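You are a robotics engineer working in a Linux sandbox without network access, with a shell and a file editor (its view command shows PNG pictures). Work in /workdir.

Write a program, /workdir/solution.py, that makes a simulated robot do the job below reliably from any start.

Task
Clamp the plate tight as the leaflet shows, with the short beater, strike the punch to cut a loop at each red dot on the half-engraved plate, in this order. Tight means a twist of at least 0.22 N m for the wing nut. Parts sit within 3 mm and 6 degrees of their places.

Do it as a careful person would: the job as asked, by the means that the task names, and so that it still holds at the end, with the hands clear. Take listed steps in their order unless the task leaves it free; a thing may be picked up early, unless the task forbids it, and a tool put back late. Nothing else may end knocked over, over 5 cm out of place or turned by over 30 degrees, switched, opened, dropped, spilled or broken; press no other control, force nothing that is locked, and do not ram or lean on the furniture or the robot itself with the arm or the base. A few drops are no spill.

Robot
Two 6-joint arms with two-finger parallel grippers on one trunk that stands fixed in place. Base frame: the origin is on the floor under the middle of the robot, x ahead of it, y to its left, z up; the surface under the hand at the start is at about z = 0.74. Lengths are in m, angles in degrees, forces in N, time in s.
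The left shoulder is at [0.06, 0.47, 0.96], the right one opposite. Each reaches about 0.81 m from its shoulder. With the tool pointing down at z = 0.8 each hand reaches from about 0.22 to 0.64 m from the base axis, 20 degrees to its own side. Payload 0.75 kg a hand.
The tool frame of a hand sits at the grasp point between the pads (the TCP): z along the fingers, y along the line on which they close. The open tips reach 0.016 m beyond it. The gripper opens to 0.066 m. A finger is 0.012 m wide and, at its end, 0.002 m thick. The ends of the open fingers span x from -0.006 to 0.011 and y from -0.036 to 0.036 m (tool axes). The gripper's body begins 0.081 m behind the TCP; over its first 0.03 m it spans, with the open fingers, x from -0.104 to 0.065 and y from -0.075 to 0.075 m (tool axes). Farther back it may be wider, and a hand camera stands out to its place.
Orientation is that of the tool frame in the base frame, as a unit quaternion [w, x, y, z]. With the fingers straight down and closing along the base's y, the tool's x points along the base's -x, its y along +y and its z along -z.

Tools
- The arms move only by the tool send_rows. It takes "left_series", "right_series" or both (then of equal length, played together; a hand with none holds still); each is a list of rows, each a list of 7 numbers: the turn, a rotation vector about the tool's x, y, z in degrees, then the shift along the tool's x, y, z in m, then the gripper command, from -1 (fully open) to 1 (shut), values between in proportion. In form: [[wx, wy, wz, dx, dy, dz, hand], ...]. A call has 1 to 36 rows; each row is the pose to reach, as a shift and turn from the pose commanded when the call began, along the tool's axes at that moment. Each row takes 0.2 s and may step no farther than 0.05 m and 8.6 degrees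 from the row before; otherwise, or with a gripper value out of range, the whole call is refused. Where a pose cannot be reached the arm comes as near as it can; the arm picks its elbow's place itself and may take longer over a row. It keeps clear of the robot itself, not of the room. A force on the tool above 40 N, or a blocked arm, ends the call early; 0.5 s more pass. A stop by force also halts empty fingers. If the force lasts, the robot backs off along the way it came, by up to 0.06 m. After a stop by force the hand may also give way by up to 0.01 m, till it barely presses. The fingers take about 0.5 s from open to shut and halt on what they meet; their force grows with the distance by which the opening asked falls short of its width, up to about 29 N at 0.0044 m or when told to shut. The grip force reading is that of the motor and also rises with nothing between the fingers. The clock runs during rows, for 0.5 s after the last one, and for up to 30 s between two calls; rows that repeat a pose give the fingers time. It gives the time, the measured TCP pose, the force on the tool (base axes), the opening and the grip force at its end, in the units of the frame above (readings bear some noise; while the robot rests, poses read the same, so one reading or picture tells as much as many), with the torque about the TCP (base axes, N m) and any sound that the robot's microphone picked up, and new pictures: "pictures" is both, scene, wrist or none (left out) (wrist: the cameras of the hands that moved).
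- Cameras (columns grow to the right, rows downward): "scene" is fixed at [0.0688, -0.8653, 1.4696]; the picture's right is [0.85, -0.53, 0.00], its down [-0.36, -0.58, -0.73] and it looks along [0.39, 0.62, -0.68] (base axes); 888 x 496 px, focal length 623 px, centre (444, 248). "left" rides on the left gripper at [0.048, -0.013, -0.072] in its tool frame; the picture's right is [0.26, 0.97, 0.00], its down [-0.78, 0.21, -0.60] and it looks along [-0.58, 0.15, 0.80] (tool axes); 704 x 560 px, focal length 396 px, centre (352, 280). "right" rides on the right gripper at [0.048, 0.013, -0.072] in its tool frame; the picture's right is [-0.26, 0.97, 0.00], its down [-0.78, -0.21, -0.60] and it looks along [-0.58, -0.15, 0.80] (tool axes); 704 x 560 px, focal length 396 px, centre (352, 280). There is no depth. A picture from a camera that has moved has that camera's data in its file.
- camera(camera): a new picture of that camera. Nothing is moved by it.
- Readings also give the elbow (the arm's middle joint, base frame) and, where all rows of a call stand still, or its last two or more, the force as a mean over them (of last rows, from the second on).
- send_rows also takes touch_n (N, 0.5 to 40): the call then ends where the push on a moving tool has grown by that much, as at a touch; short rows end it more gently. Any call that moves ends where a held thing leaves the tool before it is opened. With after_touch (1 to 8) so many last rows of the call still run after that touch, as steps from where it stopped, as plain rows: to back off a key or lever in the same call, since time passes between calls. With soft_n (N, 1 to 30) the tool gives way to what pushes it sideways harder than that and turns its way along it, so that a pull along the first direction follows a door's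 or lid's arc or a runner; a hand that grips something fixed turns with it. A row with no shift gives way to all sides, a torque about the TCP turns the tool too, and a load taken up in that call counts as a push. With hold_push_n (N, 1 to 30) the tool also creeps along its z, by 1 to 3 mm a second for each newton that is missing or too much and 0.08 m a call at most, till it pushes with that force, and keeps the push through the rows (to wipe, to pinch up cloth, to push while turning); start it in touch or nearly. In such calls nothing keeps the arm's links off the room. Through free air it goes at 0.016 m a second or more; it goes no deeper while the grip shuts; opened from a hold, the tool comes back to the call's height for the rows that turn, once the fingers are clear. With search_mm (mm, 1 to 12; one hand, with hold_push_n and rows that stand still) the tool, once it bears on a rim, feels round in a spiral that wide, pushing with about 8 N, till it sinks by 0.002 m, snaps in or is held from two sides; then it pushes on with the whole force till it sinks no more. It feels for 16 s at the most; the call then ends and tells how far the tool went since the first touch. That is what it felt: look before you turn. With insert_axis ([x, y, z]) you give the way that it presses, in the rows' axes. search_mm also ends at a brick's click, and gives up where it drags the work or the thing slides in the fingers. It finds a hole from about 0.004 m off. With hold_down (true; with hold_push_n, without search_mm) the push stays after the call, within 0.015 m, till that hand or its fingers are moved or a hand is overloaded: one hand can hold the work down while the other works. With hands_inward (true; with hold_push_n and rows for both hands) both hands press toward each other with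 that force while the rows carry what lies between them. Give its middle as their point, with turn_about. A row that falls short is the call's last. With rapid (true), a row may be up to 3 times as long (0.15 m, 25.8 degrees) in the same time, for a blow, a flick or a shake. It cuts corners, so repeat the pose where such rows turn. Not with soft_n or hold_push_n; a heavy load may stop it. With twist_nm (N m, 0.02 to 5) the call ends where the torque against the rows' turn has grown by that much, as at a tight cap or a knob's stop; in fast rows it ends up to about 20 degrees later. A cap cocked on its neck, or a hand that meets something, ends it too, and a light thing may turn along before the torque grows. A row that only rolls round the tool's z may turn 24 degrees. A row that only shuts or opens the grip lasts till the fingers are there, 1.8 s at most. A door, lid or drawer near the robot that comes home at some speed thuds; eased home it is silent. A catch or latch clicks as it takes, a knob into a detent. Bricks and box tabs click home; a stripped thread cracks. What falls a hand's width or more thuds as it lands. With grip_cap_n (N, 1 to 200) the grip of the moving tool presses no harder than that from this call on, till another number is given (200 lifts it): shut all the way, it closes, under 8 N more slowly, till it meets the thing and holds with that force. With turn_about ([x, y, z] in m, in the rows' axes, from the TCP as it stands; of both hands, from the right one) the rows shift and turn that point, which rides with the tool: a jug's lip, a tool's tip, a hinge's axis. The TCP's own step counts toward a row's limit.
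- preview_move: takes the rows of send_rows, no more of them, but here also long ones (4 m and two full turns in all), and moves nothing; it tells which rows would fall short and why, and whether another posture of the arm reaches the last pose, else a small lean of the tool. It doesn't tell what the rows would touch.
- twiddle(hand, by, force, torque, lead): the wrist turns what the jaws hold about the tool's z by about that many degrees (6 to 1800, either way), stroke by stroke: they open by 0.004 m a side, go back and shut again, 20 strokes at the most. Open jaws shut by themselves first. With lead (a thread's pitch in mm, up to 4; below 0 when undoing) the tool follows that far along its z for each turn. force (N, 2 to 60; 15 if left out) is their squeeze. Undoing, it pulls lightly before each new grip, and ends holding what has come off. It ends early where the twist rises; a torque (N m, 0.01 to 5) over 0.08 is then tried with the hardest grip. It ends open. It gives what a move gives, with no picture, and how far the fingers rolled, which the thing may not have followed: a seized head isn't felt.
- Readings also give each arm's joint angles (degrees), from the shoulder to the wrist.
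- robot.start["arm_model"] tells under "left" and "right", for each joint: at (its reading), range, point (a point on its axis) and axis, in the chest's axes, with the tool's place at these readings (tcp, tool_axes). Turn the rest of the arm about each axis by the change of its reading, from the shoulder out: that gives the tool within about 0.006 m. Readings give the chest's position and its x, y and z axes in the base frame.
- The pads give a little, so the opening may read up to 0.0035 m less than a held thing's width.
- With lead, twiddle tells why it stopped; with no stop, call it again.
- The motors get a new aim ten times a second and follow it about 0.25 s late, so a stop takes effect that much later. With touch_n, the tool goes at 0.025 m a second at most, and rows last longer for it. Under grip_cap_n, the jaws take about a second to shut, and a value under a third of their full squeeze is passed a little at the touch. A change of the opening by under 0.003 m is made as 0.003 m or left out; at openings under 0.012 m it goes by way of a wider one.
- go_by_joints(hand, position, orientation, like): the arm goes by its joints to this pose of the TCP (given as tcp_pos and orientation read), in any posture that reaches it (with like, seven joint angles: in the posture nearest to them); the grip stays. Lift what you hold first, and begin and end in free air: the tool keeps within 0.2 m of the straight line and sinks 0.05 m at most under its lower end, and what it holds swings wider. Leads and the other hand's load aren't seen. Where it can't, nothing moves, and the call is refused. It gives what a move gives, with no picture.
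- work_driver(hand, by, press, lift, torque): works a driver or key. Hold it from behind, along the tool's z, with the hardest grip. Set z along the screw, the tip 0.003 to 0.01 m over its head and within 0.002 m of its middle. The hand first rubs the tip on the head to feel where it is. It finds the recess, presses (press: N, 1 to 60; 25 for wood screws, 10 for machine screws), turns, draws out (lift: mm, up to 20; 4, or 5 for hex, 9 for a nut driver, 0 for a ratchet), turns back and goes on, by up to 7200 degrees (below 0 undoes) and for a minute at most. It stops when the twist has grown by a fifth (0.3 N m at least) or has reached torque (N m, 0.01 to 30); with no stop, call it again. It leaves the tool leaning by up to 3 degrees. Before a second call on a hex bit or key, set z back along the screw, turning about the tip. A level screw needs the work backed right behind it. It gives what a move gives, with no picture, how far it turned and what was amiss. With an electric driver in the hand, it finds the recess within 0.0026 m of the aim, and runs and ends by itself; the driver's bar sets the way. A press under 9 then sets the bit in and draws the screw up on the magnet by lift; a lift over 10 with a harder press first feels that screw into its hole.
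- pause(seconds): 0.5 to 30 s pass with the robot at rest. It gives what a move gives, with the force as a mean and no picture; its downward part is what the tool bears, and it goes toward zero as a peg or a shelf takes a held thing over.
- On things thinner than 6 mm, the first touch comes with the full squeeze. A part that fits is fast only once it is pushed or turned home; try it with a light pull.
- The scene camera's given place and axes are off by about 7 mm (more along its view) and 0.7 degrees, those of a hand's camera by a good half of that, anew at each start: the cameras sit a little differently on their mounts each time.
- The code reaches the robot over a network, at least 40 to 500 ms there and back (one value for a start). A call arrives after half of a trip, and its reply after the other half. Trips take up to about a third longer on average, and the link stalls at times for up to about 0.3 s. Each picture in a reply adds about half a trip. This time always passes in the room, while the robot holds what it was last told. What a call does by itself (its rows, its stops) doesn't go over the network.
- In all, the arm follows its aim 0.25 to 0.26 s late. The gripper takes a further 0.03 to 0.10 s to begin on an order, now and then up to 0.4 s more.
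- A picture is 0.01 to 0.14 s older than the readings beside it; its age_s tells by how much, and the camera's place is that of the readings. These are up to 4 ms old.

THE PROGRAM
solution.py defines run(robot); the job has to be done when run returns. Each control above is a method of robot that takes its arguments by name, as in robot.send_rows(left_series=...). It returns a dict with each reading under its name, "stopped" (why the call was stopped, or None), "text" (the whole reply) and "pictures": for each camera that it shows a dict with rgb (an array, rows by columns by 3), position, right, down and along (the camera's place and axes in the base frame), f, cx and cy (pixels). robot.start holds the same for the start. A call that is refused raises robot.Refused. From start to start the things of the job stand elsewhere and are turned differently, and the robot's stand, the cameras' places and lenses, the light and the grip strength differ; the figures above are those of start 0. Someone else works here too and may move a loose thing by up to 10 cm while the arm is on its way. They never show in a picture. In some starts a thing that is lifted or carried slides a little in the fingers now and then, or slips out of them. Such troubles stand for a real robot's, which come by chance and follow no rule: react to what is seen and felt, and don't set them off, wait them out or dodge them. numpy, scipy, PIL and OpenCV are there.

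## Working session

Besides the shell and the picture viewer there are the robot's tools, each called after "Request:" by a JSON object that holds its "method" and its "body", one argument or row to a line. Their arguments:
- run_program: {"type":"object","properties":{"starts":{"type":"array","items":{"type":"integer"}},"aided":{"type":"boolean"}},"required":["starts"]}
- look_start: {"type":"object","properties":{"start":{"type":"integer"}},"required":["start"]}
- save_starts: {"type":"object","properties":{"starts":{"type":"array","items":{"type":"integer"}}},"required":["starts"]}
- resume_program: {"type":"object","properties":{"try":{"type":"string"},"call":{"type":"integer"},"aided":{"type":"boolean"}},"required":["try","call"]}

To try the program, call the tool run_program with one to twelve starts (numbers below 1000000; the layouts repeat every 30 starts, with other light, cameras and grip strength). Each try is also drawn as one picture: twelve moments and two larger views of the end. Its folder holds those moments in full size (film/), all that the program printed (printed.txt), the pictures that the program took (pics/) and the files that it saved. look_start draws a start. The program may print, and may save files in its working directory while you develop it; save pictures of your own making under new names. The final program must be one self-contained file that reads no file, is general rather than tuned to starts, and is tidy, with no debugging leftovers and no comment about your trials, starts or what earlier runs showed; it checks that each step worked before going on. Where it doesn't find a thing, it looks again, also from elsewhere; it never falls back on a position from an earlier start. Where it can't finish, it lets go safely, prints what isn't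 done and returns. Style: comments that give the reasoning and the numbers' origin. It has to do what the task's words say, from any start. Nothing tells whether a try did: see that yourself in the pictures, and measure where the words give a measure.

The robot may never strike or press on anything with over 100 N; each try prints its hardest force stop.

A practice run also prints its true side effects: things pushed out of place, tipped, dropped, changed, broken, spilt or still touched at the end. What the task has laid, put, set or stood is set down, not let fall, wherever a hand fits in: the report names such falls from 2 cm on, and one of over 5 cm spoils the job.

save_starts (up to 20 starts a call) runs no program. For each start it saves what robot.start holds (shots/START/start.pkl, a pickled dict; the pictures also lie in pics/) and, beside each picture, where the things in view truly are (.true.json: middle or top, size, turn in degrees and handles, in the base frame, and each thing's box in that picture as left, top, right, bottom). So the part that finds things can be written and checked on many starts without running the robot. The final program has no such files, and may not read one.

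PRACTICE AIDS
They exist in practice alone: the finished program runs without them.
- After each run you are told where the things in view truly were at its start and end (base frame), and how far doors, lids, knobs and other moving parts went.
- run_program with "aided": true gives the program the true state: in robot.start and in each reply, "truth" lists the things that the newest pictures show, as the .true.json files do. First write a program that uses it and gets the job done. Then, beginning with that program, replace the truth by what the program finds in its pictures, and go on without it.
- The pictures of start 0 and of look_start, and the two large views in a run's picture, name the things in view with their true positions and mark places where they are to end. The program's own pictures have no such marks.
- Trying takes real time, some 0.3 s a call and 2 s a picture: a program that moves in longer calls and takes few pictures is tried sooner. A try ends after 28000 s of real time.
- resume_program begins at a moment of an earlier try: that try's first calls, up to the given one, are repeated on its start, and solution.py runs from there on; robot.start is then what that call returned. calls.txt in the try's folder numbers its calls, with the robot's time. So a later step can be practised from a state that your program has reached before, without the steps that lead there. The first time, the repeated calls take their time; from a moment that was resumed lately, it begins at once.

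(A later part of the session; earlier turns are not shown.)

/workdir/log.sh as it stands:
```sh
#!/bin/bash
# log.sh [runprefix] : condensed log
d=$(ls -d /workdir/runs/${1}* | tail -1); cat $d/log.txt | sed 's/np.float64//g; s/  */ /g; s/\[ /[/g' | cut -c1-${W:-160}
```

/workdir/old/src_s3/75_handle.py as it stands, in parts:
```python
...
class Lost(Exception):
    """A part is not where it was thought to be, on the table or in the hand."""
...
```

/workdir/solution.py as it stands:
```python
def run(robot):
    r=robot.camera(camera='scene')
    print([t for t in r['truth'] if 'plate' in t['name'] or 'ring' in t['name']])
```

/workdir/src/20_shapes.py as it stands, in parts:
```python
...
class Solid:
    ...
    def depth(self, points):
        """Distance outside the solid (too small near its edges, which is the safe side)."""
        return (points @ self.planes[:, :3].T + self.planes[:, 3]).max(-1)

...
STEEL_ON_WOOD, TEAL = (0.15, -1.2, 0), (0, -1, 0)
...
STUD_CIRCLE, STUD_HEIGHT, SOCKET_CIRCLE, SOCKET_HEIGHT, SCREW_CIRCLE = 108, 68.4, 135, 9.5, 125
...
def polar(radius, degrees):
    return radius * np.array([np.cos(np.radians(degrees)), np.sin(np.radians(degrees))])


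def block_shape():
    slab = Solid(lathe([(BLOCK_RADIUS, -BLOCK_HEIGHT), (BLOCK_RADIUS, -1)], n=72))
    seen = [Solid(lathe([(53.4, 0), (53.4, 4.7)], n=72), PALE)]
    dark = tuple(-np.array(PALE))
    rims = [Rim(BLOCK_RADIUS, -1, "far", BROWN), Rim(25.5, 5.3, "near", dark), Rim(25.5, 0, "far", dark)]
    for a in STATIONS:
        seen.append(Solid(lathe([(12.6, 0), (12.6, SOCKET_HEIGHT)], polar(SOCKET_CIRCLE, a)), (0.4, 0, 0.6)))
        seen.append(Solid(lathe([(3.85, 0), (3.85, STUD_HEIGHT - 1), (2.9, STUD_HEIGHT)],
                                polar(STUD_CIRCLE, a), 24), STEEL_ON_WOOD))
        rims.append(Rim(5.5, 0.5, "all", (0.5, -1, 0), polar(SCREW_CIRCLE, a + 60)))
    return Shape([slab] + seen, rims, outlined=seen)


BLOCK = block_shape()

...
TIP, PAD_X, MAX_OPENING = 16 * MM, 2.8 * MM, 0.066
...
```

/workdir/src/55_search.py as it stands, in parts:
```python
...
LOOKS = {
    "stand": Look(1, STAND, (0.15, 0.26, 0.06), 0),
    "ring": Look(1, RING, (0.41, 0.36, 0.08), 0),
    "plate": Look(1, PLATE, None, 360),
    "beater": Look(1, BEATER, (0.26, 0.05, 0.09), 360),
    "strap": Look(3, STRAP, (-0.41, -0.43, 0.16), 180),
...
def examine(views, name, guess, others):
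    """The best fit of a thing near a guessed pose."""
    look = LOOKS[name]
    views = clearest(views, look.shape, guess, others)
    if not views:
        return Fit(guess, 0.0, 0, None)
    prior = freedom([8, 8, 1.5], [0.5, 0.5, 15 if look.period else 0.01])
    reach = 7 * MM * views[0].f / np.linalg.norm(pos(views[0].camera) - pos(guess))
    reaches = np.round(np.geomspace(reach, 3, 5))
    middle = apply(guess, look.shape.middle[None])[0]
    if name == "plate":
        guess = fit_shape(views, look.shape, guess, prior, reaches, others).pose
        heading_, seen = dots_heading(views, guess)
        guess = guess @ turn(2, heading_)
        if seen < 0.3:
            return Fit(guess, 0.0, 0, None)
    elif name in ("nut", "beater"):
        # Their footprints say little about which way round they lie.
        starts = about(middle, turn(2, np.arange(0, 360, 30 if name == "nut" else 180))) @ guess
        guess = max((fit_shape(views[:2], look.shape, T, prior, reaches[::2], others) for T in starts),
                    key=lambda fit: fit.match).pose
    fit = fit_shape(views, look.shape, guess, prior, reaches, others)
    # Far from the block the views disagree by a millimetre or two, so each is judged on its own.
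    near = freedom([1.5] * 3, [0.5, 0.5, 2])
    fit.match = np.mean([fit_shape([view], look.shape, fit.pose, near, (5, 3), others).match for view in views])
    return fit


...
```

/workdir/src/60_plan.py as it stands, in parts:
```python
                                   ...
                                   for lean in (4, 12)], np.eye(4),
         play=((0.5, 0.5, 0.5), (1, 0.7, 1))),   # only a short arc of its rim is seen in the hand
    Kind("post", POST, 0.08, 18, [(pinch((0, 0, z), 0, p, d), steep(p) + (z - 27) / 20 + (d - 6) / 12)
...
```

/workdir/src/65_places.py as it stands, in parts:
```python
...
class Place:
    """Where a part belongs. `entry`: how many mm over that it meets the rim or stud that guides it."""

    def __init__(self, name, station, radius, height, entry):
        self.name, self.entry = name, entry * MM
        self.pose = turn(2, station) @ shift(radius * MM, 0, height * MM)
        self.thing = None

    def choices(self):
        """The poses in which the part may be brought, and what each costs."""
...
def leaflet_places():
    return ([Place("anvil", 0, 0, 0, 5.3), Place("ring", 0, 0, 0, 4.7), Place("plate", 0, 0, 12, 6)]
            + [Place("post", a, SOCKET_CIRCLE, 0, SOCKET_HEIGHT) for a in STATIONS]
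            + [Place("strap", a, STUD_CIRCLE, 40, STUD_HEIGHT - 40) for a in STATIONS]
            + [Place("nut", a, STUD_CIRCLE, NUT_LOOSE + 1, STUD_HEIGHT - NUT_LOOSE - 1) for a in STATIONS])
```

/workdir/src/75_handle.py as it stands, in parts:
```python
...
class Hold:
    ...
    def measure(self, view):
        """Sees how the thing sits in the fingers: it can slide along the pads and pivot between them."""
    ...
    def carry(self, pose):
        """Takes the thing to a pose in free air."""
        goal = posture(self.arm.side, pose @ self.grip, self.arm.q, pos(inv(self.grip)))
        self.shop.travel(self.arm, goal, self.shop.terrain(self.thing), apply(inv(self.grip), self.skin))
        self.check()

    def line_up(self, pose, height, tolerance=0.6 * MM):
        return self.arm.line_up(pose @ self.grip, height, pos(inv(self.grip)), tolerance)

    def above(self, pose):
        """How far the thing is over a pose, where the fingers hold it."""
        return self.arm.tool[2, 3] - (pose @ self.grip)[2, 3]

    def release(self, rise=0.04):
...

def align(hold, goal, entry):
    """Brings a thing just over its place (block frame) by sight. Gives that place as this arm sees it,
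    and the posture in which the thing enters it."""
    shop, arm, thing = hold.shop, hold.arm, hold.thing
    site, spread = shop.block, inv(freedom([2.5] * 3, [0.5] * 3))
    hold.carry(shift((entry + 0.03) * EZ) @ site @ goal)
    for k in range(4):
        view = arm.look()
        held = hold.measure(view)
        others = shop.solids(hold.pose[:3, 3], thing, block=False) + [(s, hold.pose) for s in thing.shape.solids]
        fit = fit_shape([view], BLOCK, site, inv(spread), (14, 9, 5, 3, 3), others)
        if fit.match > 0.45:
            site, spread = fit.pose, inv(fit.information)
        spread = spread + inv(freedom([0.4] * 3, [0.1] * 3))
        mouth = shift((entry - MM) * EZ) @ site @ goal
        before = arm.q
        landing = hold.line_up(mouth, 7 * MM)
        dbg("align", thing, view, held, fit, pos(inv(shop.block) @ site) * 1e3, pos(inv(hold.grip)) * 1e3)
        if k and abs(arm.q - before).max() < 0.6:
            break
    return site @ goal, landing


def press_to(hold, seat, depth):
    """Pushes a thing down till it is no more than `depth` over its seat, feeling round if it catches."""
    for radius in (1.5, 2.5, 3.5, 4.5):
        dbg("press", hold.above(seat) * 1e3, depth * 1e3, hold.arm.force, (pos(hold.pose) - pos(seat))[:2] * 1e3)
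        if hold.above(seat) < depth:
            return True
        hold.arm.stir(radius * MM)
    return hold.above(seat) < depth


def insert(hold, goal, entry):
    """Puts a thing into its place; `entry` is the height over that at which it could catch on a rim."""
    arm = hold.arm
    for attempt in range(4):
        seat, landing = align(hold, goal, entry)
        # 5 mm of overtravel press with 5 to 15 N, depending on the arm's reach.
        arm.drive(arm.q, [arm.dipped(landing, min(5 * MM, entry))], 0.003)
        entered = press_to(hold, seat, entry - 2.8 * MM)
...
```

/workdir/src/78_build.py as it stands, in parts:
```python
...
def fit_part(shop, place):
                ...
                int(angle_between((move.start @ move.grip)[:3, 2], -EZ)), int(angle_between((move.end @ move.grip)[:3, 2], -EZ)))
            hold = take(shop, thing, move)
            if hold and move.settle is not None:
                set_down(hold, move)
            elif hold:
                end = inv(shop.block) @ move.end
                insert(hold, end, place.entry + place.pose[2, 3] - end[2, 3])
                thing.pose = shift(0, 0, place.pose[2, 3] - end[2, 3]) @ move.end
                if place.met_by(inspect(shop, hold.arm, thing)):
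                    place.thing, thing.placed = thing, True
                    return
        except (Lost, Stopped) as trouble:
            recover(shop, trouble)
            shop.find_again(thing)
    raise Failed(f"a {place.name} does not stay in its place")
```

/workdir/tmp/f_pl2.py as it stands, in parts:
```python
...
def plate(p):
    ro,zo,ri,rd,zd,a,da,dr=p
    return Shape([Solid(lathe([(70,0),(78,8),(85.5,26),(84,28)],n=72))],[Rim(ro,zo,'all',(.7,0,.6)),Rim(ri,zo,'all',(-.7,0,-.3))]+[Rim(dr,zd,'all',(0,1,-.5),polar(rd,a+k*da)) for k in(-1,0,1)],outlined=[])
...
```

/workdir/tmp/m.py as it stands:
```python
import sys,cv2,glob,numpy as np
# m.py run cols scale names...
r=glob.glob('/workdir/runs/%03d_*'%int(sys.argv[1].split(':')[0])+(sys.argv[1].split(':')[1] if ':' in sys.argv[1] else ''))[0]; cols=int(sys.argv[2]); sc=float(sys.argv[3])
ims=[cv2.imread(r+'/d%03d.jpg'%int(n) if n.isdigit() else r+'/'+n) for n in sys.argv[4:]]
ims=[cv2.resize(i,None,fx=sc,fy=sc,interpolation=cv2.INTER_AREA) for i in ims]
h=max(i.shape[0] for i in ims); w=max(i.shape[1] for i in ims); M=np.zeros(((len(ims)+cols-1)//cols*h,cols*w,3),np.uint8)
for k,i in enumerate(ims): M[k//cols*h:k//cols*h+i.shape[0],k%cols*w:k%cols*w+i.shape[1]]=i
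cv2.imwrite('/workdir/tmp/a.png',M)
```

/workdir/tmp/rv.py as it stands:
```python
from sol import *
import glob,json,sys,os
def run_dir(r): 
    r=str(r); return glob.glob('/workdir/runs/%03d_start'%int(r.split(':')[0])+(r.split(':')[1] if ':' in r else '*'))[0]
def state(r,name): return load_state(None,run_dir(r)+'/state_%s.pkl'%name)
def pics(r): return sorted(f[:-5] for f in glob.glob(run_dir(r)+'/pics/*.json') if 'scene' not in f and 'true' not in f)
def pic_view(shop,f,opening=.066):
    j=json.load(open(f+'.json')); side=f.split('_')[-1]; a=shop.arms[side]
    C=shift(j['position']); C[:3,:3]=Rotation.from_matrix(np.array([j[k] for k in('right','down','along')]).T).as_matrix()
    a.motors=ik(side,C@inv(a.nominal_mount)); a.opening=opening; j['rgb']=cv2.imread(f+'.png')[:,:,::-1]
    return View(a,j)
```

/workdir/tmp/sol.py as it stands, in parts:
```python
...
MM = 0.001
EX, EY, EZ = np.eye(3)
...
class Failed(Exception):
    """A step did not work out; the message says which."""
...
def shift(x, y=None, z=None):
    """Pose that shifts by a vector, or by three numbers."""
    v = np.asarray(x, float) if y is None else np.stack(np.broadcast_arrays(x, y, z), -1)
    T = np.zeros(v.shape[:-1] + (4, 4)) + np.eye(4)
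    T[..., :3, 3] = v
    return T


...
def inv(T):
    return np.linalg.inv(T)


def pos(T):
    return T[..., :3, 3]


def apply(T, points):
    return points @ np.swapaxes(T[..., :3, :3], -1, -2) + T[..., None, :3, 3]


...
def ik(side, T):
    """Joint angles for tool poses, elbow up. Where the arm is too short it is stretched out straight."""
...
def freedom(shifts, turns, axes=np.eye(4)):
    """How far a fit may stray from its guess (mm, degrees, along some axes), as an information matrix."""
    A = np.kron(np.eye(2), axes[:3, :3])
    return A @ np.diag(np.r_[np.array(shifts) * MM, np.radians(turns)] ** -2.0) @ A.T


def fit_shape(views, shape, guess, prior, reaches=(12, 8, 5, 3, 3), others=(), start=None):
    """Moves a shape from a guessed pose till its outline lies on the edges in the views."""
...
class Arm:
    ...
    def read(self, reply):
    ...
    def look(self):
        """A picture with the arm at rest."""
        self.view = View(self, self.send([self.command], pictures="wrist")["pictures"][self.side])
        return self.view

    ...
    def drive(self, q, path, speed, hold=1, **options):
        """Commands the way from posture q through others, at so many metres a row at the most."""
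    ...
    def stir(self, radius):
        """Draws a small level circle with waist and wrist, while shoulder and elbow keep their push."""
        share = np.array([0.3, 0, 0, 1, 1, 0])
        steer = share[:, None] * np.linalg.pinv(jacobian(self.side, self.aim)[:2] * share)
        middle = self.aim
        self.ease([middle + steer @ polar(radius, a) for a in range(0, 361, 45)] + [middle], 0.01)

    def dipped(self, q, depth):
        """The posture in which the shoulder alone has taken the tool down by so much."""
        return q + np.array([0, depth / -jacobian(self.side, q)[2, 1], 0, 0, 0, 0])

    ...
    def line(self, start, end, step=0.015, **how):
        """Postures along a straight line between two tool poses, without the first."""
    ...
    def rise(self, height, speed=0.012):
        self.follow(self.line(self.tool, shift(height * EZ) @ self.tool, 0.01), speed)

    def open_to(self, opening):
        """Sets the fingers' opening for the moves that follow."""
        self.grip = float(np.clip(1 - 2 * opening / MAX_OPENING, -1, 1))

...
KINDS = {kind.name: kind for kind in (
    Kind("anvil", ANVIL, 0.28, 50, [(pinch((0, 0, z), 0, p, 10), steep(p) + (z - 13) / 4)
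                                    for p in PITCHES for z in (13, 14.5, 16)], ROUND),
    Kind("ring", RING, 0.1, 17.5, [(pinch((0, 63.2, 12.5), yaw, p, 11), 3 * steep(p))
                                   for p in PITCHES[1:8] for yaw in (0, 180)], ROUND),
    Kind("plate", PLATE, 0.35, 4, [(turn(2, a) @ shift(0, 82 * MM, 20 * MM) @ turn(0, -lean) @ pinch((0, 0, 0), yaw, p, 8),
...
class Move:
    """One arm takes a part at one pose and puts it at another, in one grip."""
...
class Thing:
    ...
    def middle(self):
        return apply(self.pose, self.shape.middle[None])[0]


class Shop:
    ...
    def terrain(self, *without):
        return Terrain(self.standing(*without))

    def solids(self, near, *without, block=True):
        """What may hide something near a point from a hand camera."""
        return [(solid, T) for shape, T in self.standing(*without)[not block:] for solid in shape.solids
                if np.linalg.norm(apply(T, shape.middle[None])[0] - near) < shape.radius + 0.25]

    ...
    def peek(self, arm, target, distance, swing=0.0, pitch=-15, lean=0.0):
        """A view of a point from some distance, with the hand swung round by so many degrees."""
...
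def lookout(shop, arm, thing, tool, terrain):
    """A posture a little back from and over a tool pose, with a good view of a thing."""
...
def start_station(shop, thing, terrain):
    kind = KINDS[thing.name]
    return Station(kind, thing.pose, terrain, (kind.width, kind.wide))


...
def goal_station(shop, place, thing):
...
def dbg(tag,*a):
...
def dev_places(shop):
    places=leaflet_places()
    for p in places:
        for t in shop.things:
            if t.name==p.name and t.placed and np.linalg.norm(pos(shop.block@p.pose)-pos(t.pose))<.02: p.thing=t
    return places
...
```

Request:
{"method": "resume_program", "body": {
  "try": "runs/029_start1",
  "call": 160,
  "aided": true
}}

```text
start 1: the program ran to its end; ended at 370 s after 1 calls; force stops 0; side effects: none; picture: runs/030_start1/film.png
truly, at the start (base frame, m): round anvil middle [0.417, 0.453, 0.749], turned -31.0 degrees; leather ring middle [0.619, 0.245, 0.749], turned -95.0 degrees; half-engraved plate middle [0.355, 0.283, 0.754], turned -86.0 degrees; heel post middle [0.444, -0.333, 0.76], turned -159.0 degrees; clamp strap middle [0.611, -0.185, 0.746], turned 166.0 degrees; heel post middle [0.489, -0.391, 0.76], turned -163.0 degrees; clamp strap middle [0.596, -0.394, 0.746], turned 93.0 degrees; heel post middle [0.45, -0.209, 0.76], turned 127.0 degrees; clamp strap middle [0.377, -0.21, 0.746], turned 131.0 degrees; wing nut middle [0.305, -0.162, 0.747], turned 159.0 degrees; wing nut middle [0.539, -0.281, 0.747], turned -21.0 degrees; wing nut middle [0.303, -0.249, 0.747], turned -102.0 degrees; short beater middle [0.439, -0.469, 0.762], turned 7.0 degrees
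truly, at the end (base frame, m): leather ring middle [0.455, -0.012, 0.779], turned -113.0 degrees; half-engraved plate middle [0.456, -0.014, 0.796], turned -91.0 degrees; heel post middle [0.444, -0.333, 0.76], turned -159.0 degrees; clamp strap middle [0.611, -0.185, 0.746], turned 166.0 degrees; heel post middle [0.489, -0.391, 0.76], turned -163.0 degrees; clamp strap middle [0.596, -0.394, 0.746], turned 93.0 degrees; heel post middle [0.45, -0.209, 0.76], turned 127.0 degrees; clamp strap middle [0.377, -0.21, 0.746], turned 131.0 degrees; wing nut middle [0.305, -0.162, 0.747], turned 159.0 degrees; wing nut middle [0.539, -0.281, 0.747], turned -21.0 degrees; wing nut middle [0.303, -0.249, 0.747], turned -102.0 degrees; short beater middle [0.439, -0.469, 0.762], turned 7.0 degrees; leaflet middle [0.81, -0.075, 0.873], turned -88.0 degrees; teal punch middle [0.649, 0.387, 0.806], turned -91.0 degrees; punch stand middle [0.65, 0.39, 0.761], turned -91.0 degrees
[{'name': 'leather ring', 'centre': [0.455, -0.012, 0.779], 'size': [0.144, 0.144, 0.018], 'yaw': -113.0, 'tilt': 0, 'foot_top_z': [0.77, 0.788]}, {'name': 'half-engraved plate', 'centre': [0.456, -0.014, 0.796], 'size': [0.171, 0.171, 0.028], 'yaw': -91.0, 'tilt': 0, 'foot_top_z': [0.782, 0.81]}]
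```

```bash
cd /workdir; python3 tmp/m.py 029 2 0.8 28 30 32 36
```

```text
(no output)
```

View /workdir/tmp/a.png

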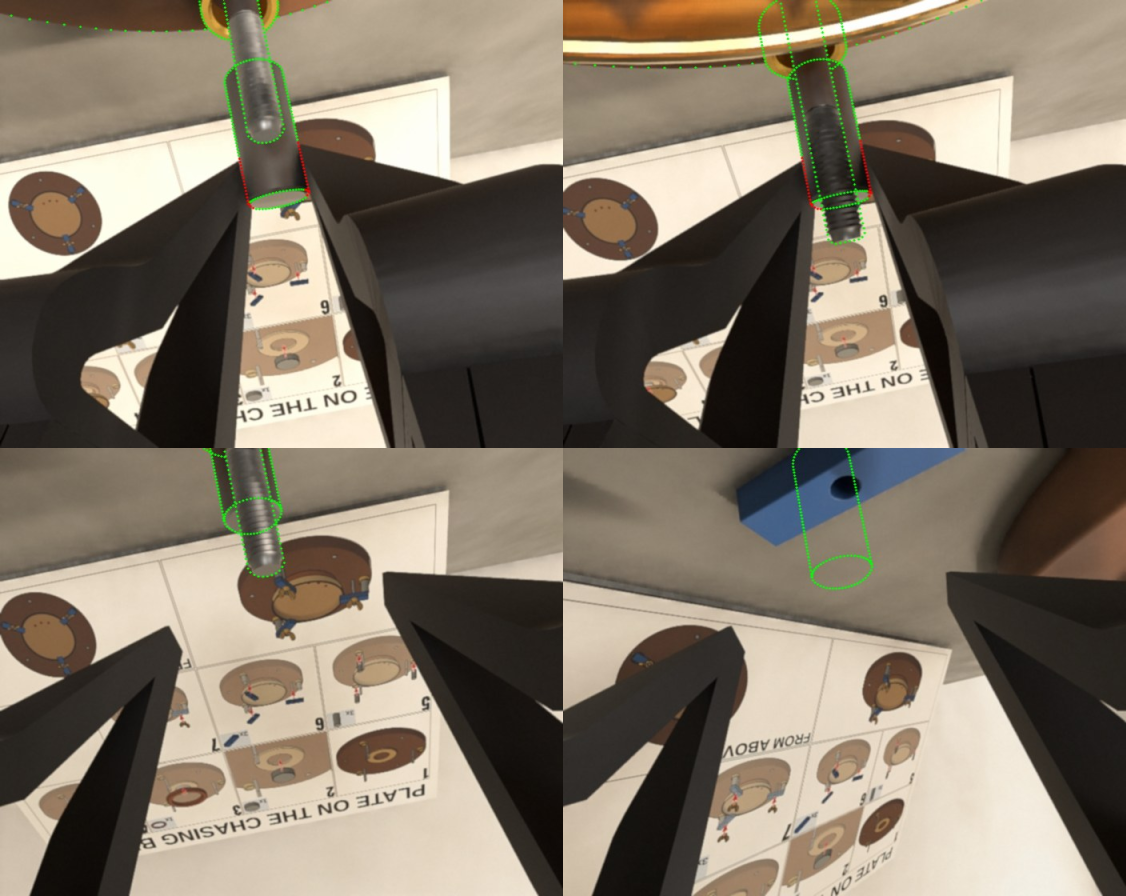

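```bash
cd /workdir; python3 - <<'E'
p='src/75_handle.py'; s=open(p).read()
a=s.index('def align(')
s=s[:a]+'''def align(hold, goal, entry):
    """Brings a thing just over its place (block frame) by sight. Gives that place as this arm sees it,
    and the posture in which the thing enters it."""
    shop, arm, thing = hold.shop, hold.arm, hold.thing
    site, spread = shop.block, inv(freedom([2.5] * 3, [0.5] * 3))
    hold.carry(shift((entry + 0.03) * EZ) @ site @ goal)
    for k in range(4):
        view = arm.look()
        held = hold.measure(view)
        others = shop.solids(hold.pose[:3, 3], thing, block=False) + [(s, hold.pose) for s in thing.shape.solids]
        fit = fit_shape([view], BLOCK_CLOSE, site, inv(spread), (12, 8, 5, 3, 3), others)
        if fit.match > 0.45:
            site, spread = fit.pose, inv(fit.information)
        spread = spread + inv(freedom([0.4] * 3, [0.1] * 3))
        before = arm.q
        landing = hold.line_up(shift(max(entry - MM, 0) * EZ) @ site @ goal, (7 if entry else 11) * MM)
        dbg("align", thing, view, held, fit, pos(inv(shop.block) @ site) * 1e3, pos(inv(hold.grip)) * 1e3)
        if k and abs(arm.q - before).max() < 0.6:
            break
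    return site @ goal, landing


def press_to(hold, seat, depth):
    """Pushes a thing down till it is no more than `depth` over its seat, feeling round if it catches."""
    for radius in (1.5, 2.5, 3.5, 4.5):
        dbg("press", hold.above(seat) * 1e3, depth * 1e3, hold.arm.force, (pos(hold.pose) - pos(seat))[:2] * 1e3)
        if hold.above(seat) < depth:
            return True
        hold.arm.stir(radius * MM)
    return hold.above(seat) < depth


def insert(hold, goal, entry):
    """Puts a thing into its place; `entry` is the height over that at which it could catch on a rim."""
    arm = hold.arm
    for attempt in range(4):
        seat, landing = align(hold, goal, entry)
        # 5 mm of overtravel press with 5 to 15 N, depending on the arm's reach.
        arm.drive(arm.q, [arm.dipped(landing, np.clip(entry, 2.5 * MM, 5 * MM))], 0.003)
        entered = not entry or press_to(hold, seat, max(entry - 2.8 * MM, 2.2 * MM))
        while entry and entered and hold.above(seat) > 1.2 * MM:
            before = hold.above(seat)
            down = min(before + 3 * MM, 8 * MM)
            arm.drive(arm.q, arm.line(arm.tool, shift(0, 0, -down) @ arm.tool, 0.004), 0.003)
            entered = press_to(hold, seat, max(before - 2 * MM, 2.8 * MM))
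            if before < 3.5 * MM:
                break
        if entered:
            dbg("seat", hold.above(seat) * 1e3, arm.force)
            return hold.release()
        arm.rise(entry + 0.01 - hold.above(seat), 0.006)
    raise Failed(f"the {hold.thing.name} does not go into its place")


def inspect(shop, arm, thing, play):
    """Sees how a thing sits on the block, by fitting both to the same views; gives its pose there.

    `play`: mm by which its place lets it stray sideways.
    """
    arm.open_to(MAX_OPENING)
    pose, seen = thing.pose, 0
    prior = freedom([play, play, 3], [3, 3, 5 if LOOKS[thing.name].period else 0.01])
    for swing in (None, 0, 60, -60):
        for view in [arm.look()] if swing is None else shop.peek(arm, thing.middle, 0.2, swing, 10):
            site = fit_shape([view], BLOCK_CLOSE, shop.block, freedom([2] * 3, [0.4] * 3), (10, 7, 5, 3, 3),
                             shop.solids(thing.middle, block=False))
            error = site.pose @ inv(shop.block) if site.match > 0.4 else np.eye(4)
            fit = fit_shape([view], thing.shape, error @ pose, prior, (14, 9, 6, 4, 3, 3), shop.solids(thing.middle, thing))
            spread = np.sqrt(np.diag(inv(fit.information)))
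            dbg("inspect", thing, view, fit, site, spread * ([1e3] * 3 + [57] * 3))
            if fit.match > 0.45:
                pose, prior, seen = inv(error) @ fit.pose, fit.information, seen + 1
                if spread[:3].max() < 1.1 * MM and spread[5] < np.radians(2):
                    thing.pose = pose
                    return inv(shop.block) @ pose
    if seen < 2:
        raise Lost(f"the {thing.name} is not seen in its place")
    thing.pose = pose
    return inv(shop.block) @ pose
'''
open(p,'w').write(s)
p='src/20_shapes.py'; s=open(p).read()
s=s.replace("def block_shape():","def block_shape(stud_contrast):").replace("polar(STUD_CIRCLE, a), 24), STEEL_ON_WOOD))","polar(STUD_CIRCLE, a), 24), stud_contrast))")
s=s.replace("BLOCK = block_shape()","BLOCK = block_shape(STEEL_ON_WOOD)\nBLOCK_CLOSE = block_shape(None)                 # seen from low down, a stud has anything behind it")
open(p,'w').write(s)
p='src/60_plan.py'; s=open(p).read()
s=s.replace("play=((0.5, 0.5, 0.5), (1, 0.7, 1))),","play=((0.7, 0.7, 0.05), (0.1, 0.1, 1))),")
open(p,'w').write(s)
p='src/65_places.py'; s=open(p).read()
s=s.replace('Place("plate", 0, 0, 12, 6)','Place("plate", 0, 0, 12, 0)')
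s=s.replace('''    """Where a part belongs. `entry`: how many mm over that it meets the rim or stud that guides it."""''','''    """Where a part belongs. `entry`: how many mm over that it meets the rim or stud that guides it;
    nothing guides the plate."""''')
open(p,'w').write(s)
p='src/78_build.py'; s=open(p).read()
s=s.replace("inspect(shop, hold.arm, thing))","inspect(shop, hold.arm, thing, 0.8 if place.entry else 3))")
open(p,'w').write(s)
p='src/55_search.py'; s=open(p).read()
s=s.replace('''            middle = apply(guess, look.shape.middle[None])
            if any(solid.depth(apply(inv(T), middle))[0] < 4 * MM for solid, T in others):''','''            middle = apply(guess, look.shape.middle[None])[0]
            core = np.array([middle, [*middle[:2], level + 6 * MM]])
            if any(solid.depth(apply(inv(T), core)).min() < 4 * MM for solid, T in others):''')
open(p,'w').write(s)
E
./build.sh b
```

```text
built 1969
```

Request:
{"method": "resume_program", "body": {
  "try": "runs/028_start1",
  "call": 83,
  "aided": true
}}

```text
start 1: the program crashed; ended at 1702 s after 502 calls; force stops 0; side effects: none; picture: runs/031_start1/film.png
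truly, at the start (base frame, m): round anvil middle [0.417, 0.453, 0.749], turned -31.0 degrees; leather ring middle [0.619, 0.245, 0.749], turned -95.0 degrees; half-engraved plate middle [0.355, 0.283, 0.754], turned -86.0 degrees; heel post middle [0.444, -0.333, 0.76], turned -159.0 degrees; clamp strap middle [0.611, -0.185, 0.746], turned 166.0 degrees; heel post middle [0.489, -0.391, 0.76], turned -163.0 degrees; clamp strap middle [0.596, -0.394, 0.746], turned 93.0 degrees; heel post middle [0.45, -0.209, 0.76], turned 127.0 degrees; clamp strap middle [0.377, -0.21, 0.746], turned 131.0 degrees; wing nut middle [0.305, -0.162, 0.747], turned 159.0 degrees; wing nut middle [0.539, -0.281, 0.747], turned -21.0 degrees; wing nut middle [0.303, -0.249, 0.747], turned -102.0 degrees; short beater middle [0.439, -0.469, 0.762], turned 7.0 degrees
truly, at the end (base frame, m): leather ring middle [0.456, -0.011, 0.779], turned -116.0 degrees; half-engraved plate middle [0.454, -0.011, 0.796], turned -92.0 degrees; heel post middle [0.59, -0.01, 0.79], turned -93.0 degrees; clamp strap middle [0.401, -0.104, 0.816], turned -121.0 degrees; heel post middle [0.388, 0.107, 0.79], turned -92.0 degrees; clamp strap middle [0.401, 0.083, 0.816], turned 120.0 degrees; heel post middle [0.387, -0.127, 0.79], turned 22.0 degrees; clamp strap middle [0.563, -0.009, 0.816], turned 0.0 degrees; wing nut middle [0.305, -0.162, 0.747], turned 159.0 degrees; wing nut middle [0.563, -0.01, 0.842], turned 157.0 degrees; wing nut middle [0.303, -0.249, 0.747], turned -102.0 degrees; short beater middle [0.439, -0.469, 0.762], turned 7.0 degrees; teal punch middle [0.649, 0.387, 0.806], turned -91.0 degrees
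trouble: the nut is not in the hand
trouble: the nut is not in the hand
trouble: the nut is not in the hand
trouble: the nut is not in the hand
trouble: the nut is not in the hand
trouble: the nut is not in the hand
trouble: the nut is not in the hand
trouble: the nut is not in the hand
trouble: the nut is not in the hand
trouble: the nut is not in the hand
trouble: the nut is not in the hand
trouble: the nut is not in the hand
trouble: the nut is not in the hand
trouble: the nut is not in the hand
Traceback (most recent call last):
  File "solution.py", line 1969, in run
    if p.thing is None: fit_part(shop,p); save_state(shop,'p%d'%k)
                        ~~~~~~~~^^^^^^^^
  File "solution.py", line 1864, in fit_part
    raise Failed(f"a {place.name} does not stay in its place")
<run_path>.Failed: a nut does not stay in its place
```

```bash
cd /workdir; W=130 ./log.sh 031 | grep -v "line_up\|align\|press\|held\|down" | grep "plan\|met\|STATE\|TROUBLE\|seat" | head -48;  W=130 ./log.sh 031 | sed -n '/STATE p9/,$p' | head -16
```

```text
[83 221s] plan plate left True 0.3023 0.3023 0 11 12
[99 254s] seat 2.18 [-7.4 7. 7.2]
[105 265s] met plate [-1.07 -0.1 1.43] 0.6882 -1.634
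[105 265s] STATE p2 at call 105
[105 265s] plan post right True 3.715 3.715 0 44 44
[137 331s] seat 1.271 [-8.9 -10.4 5.3]
[141 337s] met post [0.49 0.24 -0.3 ] 1.963 10.01
[141 337s] STATE p3 at call 141
[141 337s] plan post right True 2.737 2.737 7 44 44
[162 391s] seat 0.4009 [-2. -1.1 3.3]
[166 397s] met post [0.1 -0.58 0.06] 0.1989 -105
[166 397s] STATE p4 at call 166
[166 397s] plan post right True 0.04356 0.04356 0 0 0
[184 444s] seat -2.113 [0.9 0.5 2.4]
[188 450s] met post [0.19 -0.07 -2.26] 0.42 -177.5
[188 450s] plan post right True 0.04385 0.04385 0 0 0
[214 496s] seat -2.764 [-2.3 -2.1 1.9]
[218 502s] met post [0.21 -0.01 -2.16] 0.3967 -177.5
[218 502s] STATE p5 at call 218
[218 502s] plan strap right True 2.634 2.634 0 43 44
[248 568s] seat -0.07966 [-5.4 -6.8 4.3]
[252 574s] met strap [0.08 0.45 0.33] 0.4707 0.0993
[252 574s] STATE p6 at call 252
[252 574s] plan strap right False 2.133 5.426 112 9 10
[268 626s] plan strap left True 0.7907 0.7907 0 10 10
[295 687s] seat -0.3556 [-1.4 0.1 6. ]
[299 694s] met strap [-0.64 0.53 0.89] 1.546 -179.9
[299 694s] STATE p7 at call 299
[299 694s] plan strap right True 1.327 1.327 0 19 20
[329 753s] seat 0.08276 [0.4 1.2 5.3]
[333 759s] met strap [-0.08 0.25 -0.32] 0.9397 179.4
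[333 759s] STATE p8 at call 333
[333 759s] plan nut right True 2.376 2.376 0 45 65
[356 813s] seat 0.6116 [-9.7 -6.5 6.1]
[360 819s] met nut [-0.02 -0.3 -0.81] 0.6047 157.1
[360 819s] STATE p9 at call 360
[360 819s] plan nut right True 2.356 2.356 0 34 75
[374 867s] TROUBLE the nut is not in the hand
[377 876s] plan nut right True 2.358 2.358 0 34 75
[390 925s] TROUBLE the nut is not in the hand
[393 934s] plan nut right True 2.359 2.359 0 34 75
[406 986s] TROUBLE the nut is not in the hand
[409 995s] plan nut right True 2.358 2.358 0 35 75
[422 1048s] TROUBLE the nut is not in the hand
[425 1057s] plan nut right True 2.356 2.356 0 35 75
[438 1111s] TROUBLE the nut is not in the hand
[441 1120s] plan nut right True 2.358 2.358 0 34 75
[454 1174s] TROUBLE the nut is not in the hand
[360 819s] STATE p9 at call 360
[360 819s] plan nut right True 2.356 2.356 0 34 75
[363 836s] take nut m0.93/86 [1. -0.3 0.3] #62
[372 862s] line_up 7 29.47
[373 865s] at [3.43 0.42 3.56] [2.76 17.52 80.47]
[374 867s] width 0
[374 867s] TROUBLE the nut is not in the hand
[377 876s] find nut 0 [(1.0)]
[377 876s] plan nut right True 2.358 2.358 0 34 75
[379 889s] take nut m0.94/78 [-0.4 -1.2 0.1] #63
[388 919s] line_up 7 23.92
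[389 923s] at [3.29 1.37 8.29] [-0.89 26.54 77.2 ]
[390 925s] width 0
[390 925s] TROUBLE the nut is not in the hand
[393 934s] find nut 0 [(0.97)]
[393 934s] plan nut right True 2.359 2.359 0 34 75
```

```bash
cd /workdir; W=170 ./log.sh 031 | sed -n '/STATE p4/,/\[188/p' | grep -v line_up; cd tmp; cat > e2.py <<'E'
from rv import *
shop=state(31,'p9'); places=dev_places(shop); place=places[10]; kind=KINDS['nut']
import builtins
for thing in [t for t in shop.things if t.name=='nut' and not t.placed]:
    ter=shop.terrain(thing); mv=Move(kind,start_station(shop,thing,ter),goal_station(shop,place,thing))
    if not np.isfinite(mv.cost): continue
    T=mv.start@mv.grip; print(thing.middle,mv.side,mv.cost,ik(mv.side,T),ik(mv.side,mv.end@mv.grip),(mv.end@mv.grip)[:3,2])
    arm=shop.arms[mv.side]; q=lookout(shop,arm,thing,T,shop.terrain()); print(q, ik(mv.side,shift(0,0,.03)@T))
E
python3 e2.py; cat ../runs/031_start1/calls.txt | sed -n '362,366p' | cut -c1-200
```

```text
[166 397s] STATE p4 at call 166
[166 397s] plan post right True 0.04356 0.04356 0 0 0
[168 414s] take post m0.67/82 [-0.4 0.6 -1. ] #27
[171 419s] at [-0.08 -0.47 0.31] [0.63 -0.07 0.49]
[172 421s] width 0.0167
[177 433s] align post m0.82/100 m0.68/65 [1.13 0.64 2.26] [3.06 -0.07 30.34] #28
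[181 439s] align post m0.83/101 m0.45/84 [1.2 0.8 2.63] [3.11 0.03 30.53] #29
[182 440s] align post m0.81/100 m0.51/83 [1.16 0.88 2.81] [3.06 0.04 30.53] #30
[183 442s] press 4.326 6.7 [-1.3 -1.7 3.5] [-1.5 -2.32]
[184 444s] press -2.113 2.8 [0.9 0.5 2.4] [-0.74 -1.29]
[184 444s] seat -2.113 [0.9 0.5 2.4]
[188 450s] inspect post m0.90/61 m0.82/131 [0.57 0.59 0.88 0.85 0.83 0.01] #31
[ 0.31 -0.25  0.75] right 2.3559374537670084 [ 64.16  25.62 136.34 -77.68  34.71 -31.75] [  69.92   48.54   85.1  -117.9    44.19  138.55] [ 0.83  0.49 -0.26]
[ 64.16  17.08 136.97 -67.24  37.11 -44.62] [ 64.16  19.18 136.92 -69.8   36.36 -41.43]
362 835.3 s send_rows
363 836.4 s send_rows
364 838.1 s send_rows
365 840.6 s send_rows
366 843.5 s send_rows
```

```bash
cd /workdir; ls src; wc -l src/*; cat build.sh log.sh
```

```text
10_kin.py
20_shapes.py
30_vision.py
40_arm.py
50_calib.py
55_search.py
60_plan.py
65_places.py
70_shop.py
75_handle.py
78_build.py
dev_a.py
dev_b.py
dev_c.py
dev_close.py
dev_d.py
dev_e.py
dev_f.py
dev_survey.py
dev_util.py
   189 src/10_kin.py
   171 src/20_shapes.py
   222 src/30_vision.py
   193 src/40_arm.py
   120 src/50_calib.py
   198 src/55_search.py
   240 src/60_plan.py
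    47 src/65_places.py
   175 src/70_shop.py
   219 src/75_handle.py
    90 src/78_build.py
     5 src/dev_a.py
     5 src/dev_b.py
    19 src/dev_c.py
    24 src/dev_close.py
    16 src/dev_d.py
    25 src/dev_e.py
    13 src/dev_f.py
    33 src/dev_survey.py
   100 src/dev_util.py
  2104 total
#!/bin/bash
# build.sh [dev files...]
cd /workdir; cat src/[0-9]*.py > solution.py
if [ $# -gt 0 ]; then cat src/dev_util.py >> solution.py; for f in "$@"; do cat src/dev_$f.py >> solution.py; done; fi
cat src/[0-9]*.py src/dev_util.py > tmp/sol.py
python3 -m py_compile solution.py && echo built $(wc -l < solution.py)
#!/bin/bash
# log.sh [runprefix] : condensed log
d=$(ls -d /workdir/runs/${1}* | tail -1); cat $d/log.txt | sed 's/np.float64//g; s/  */ /g; s/\[ /[/g' | cut -c1-${W:-160}
```

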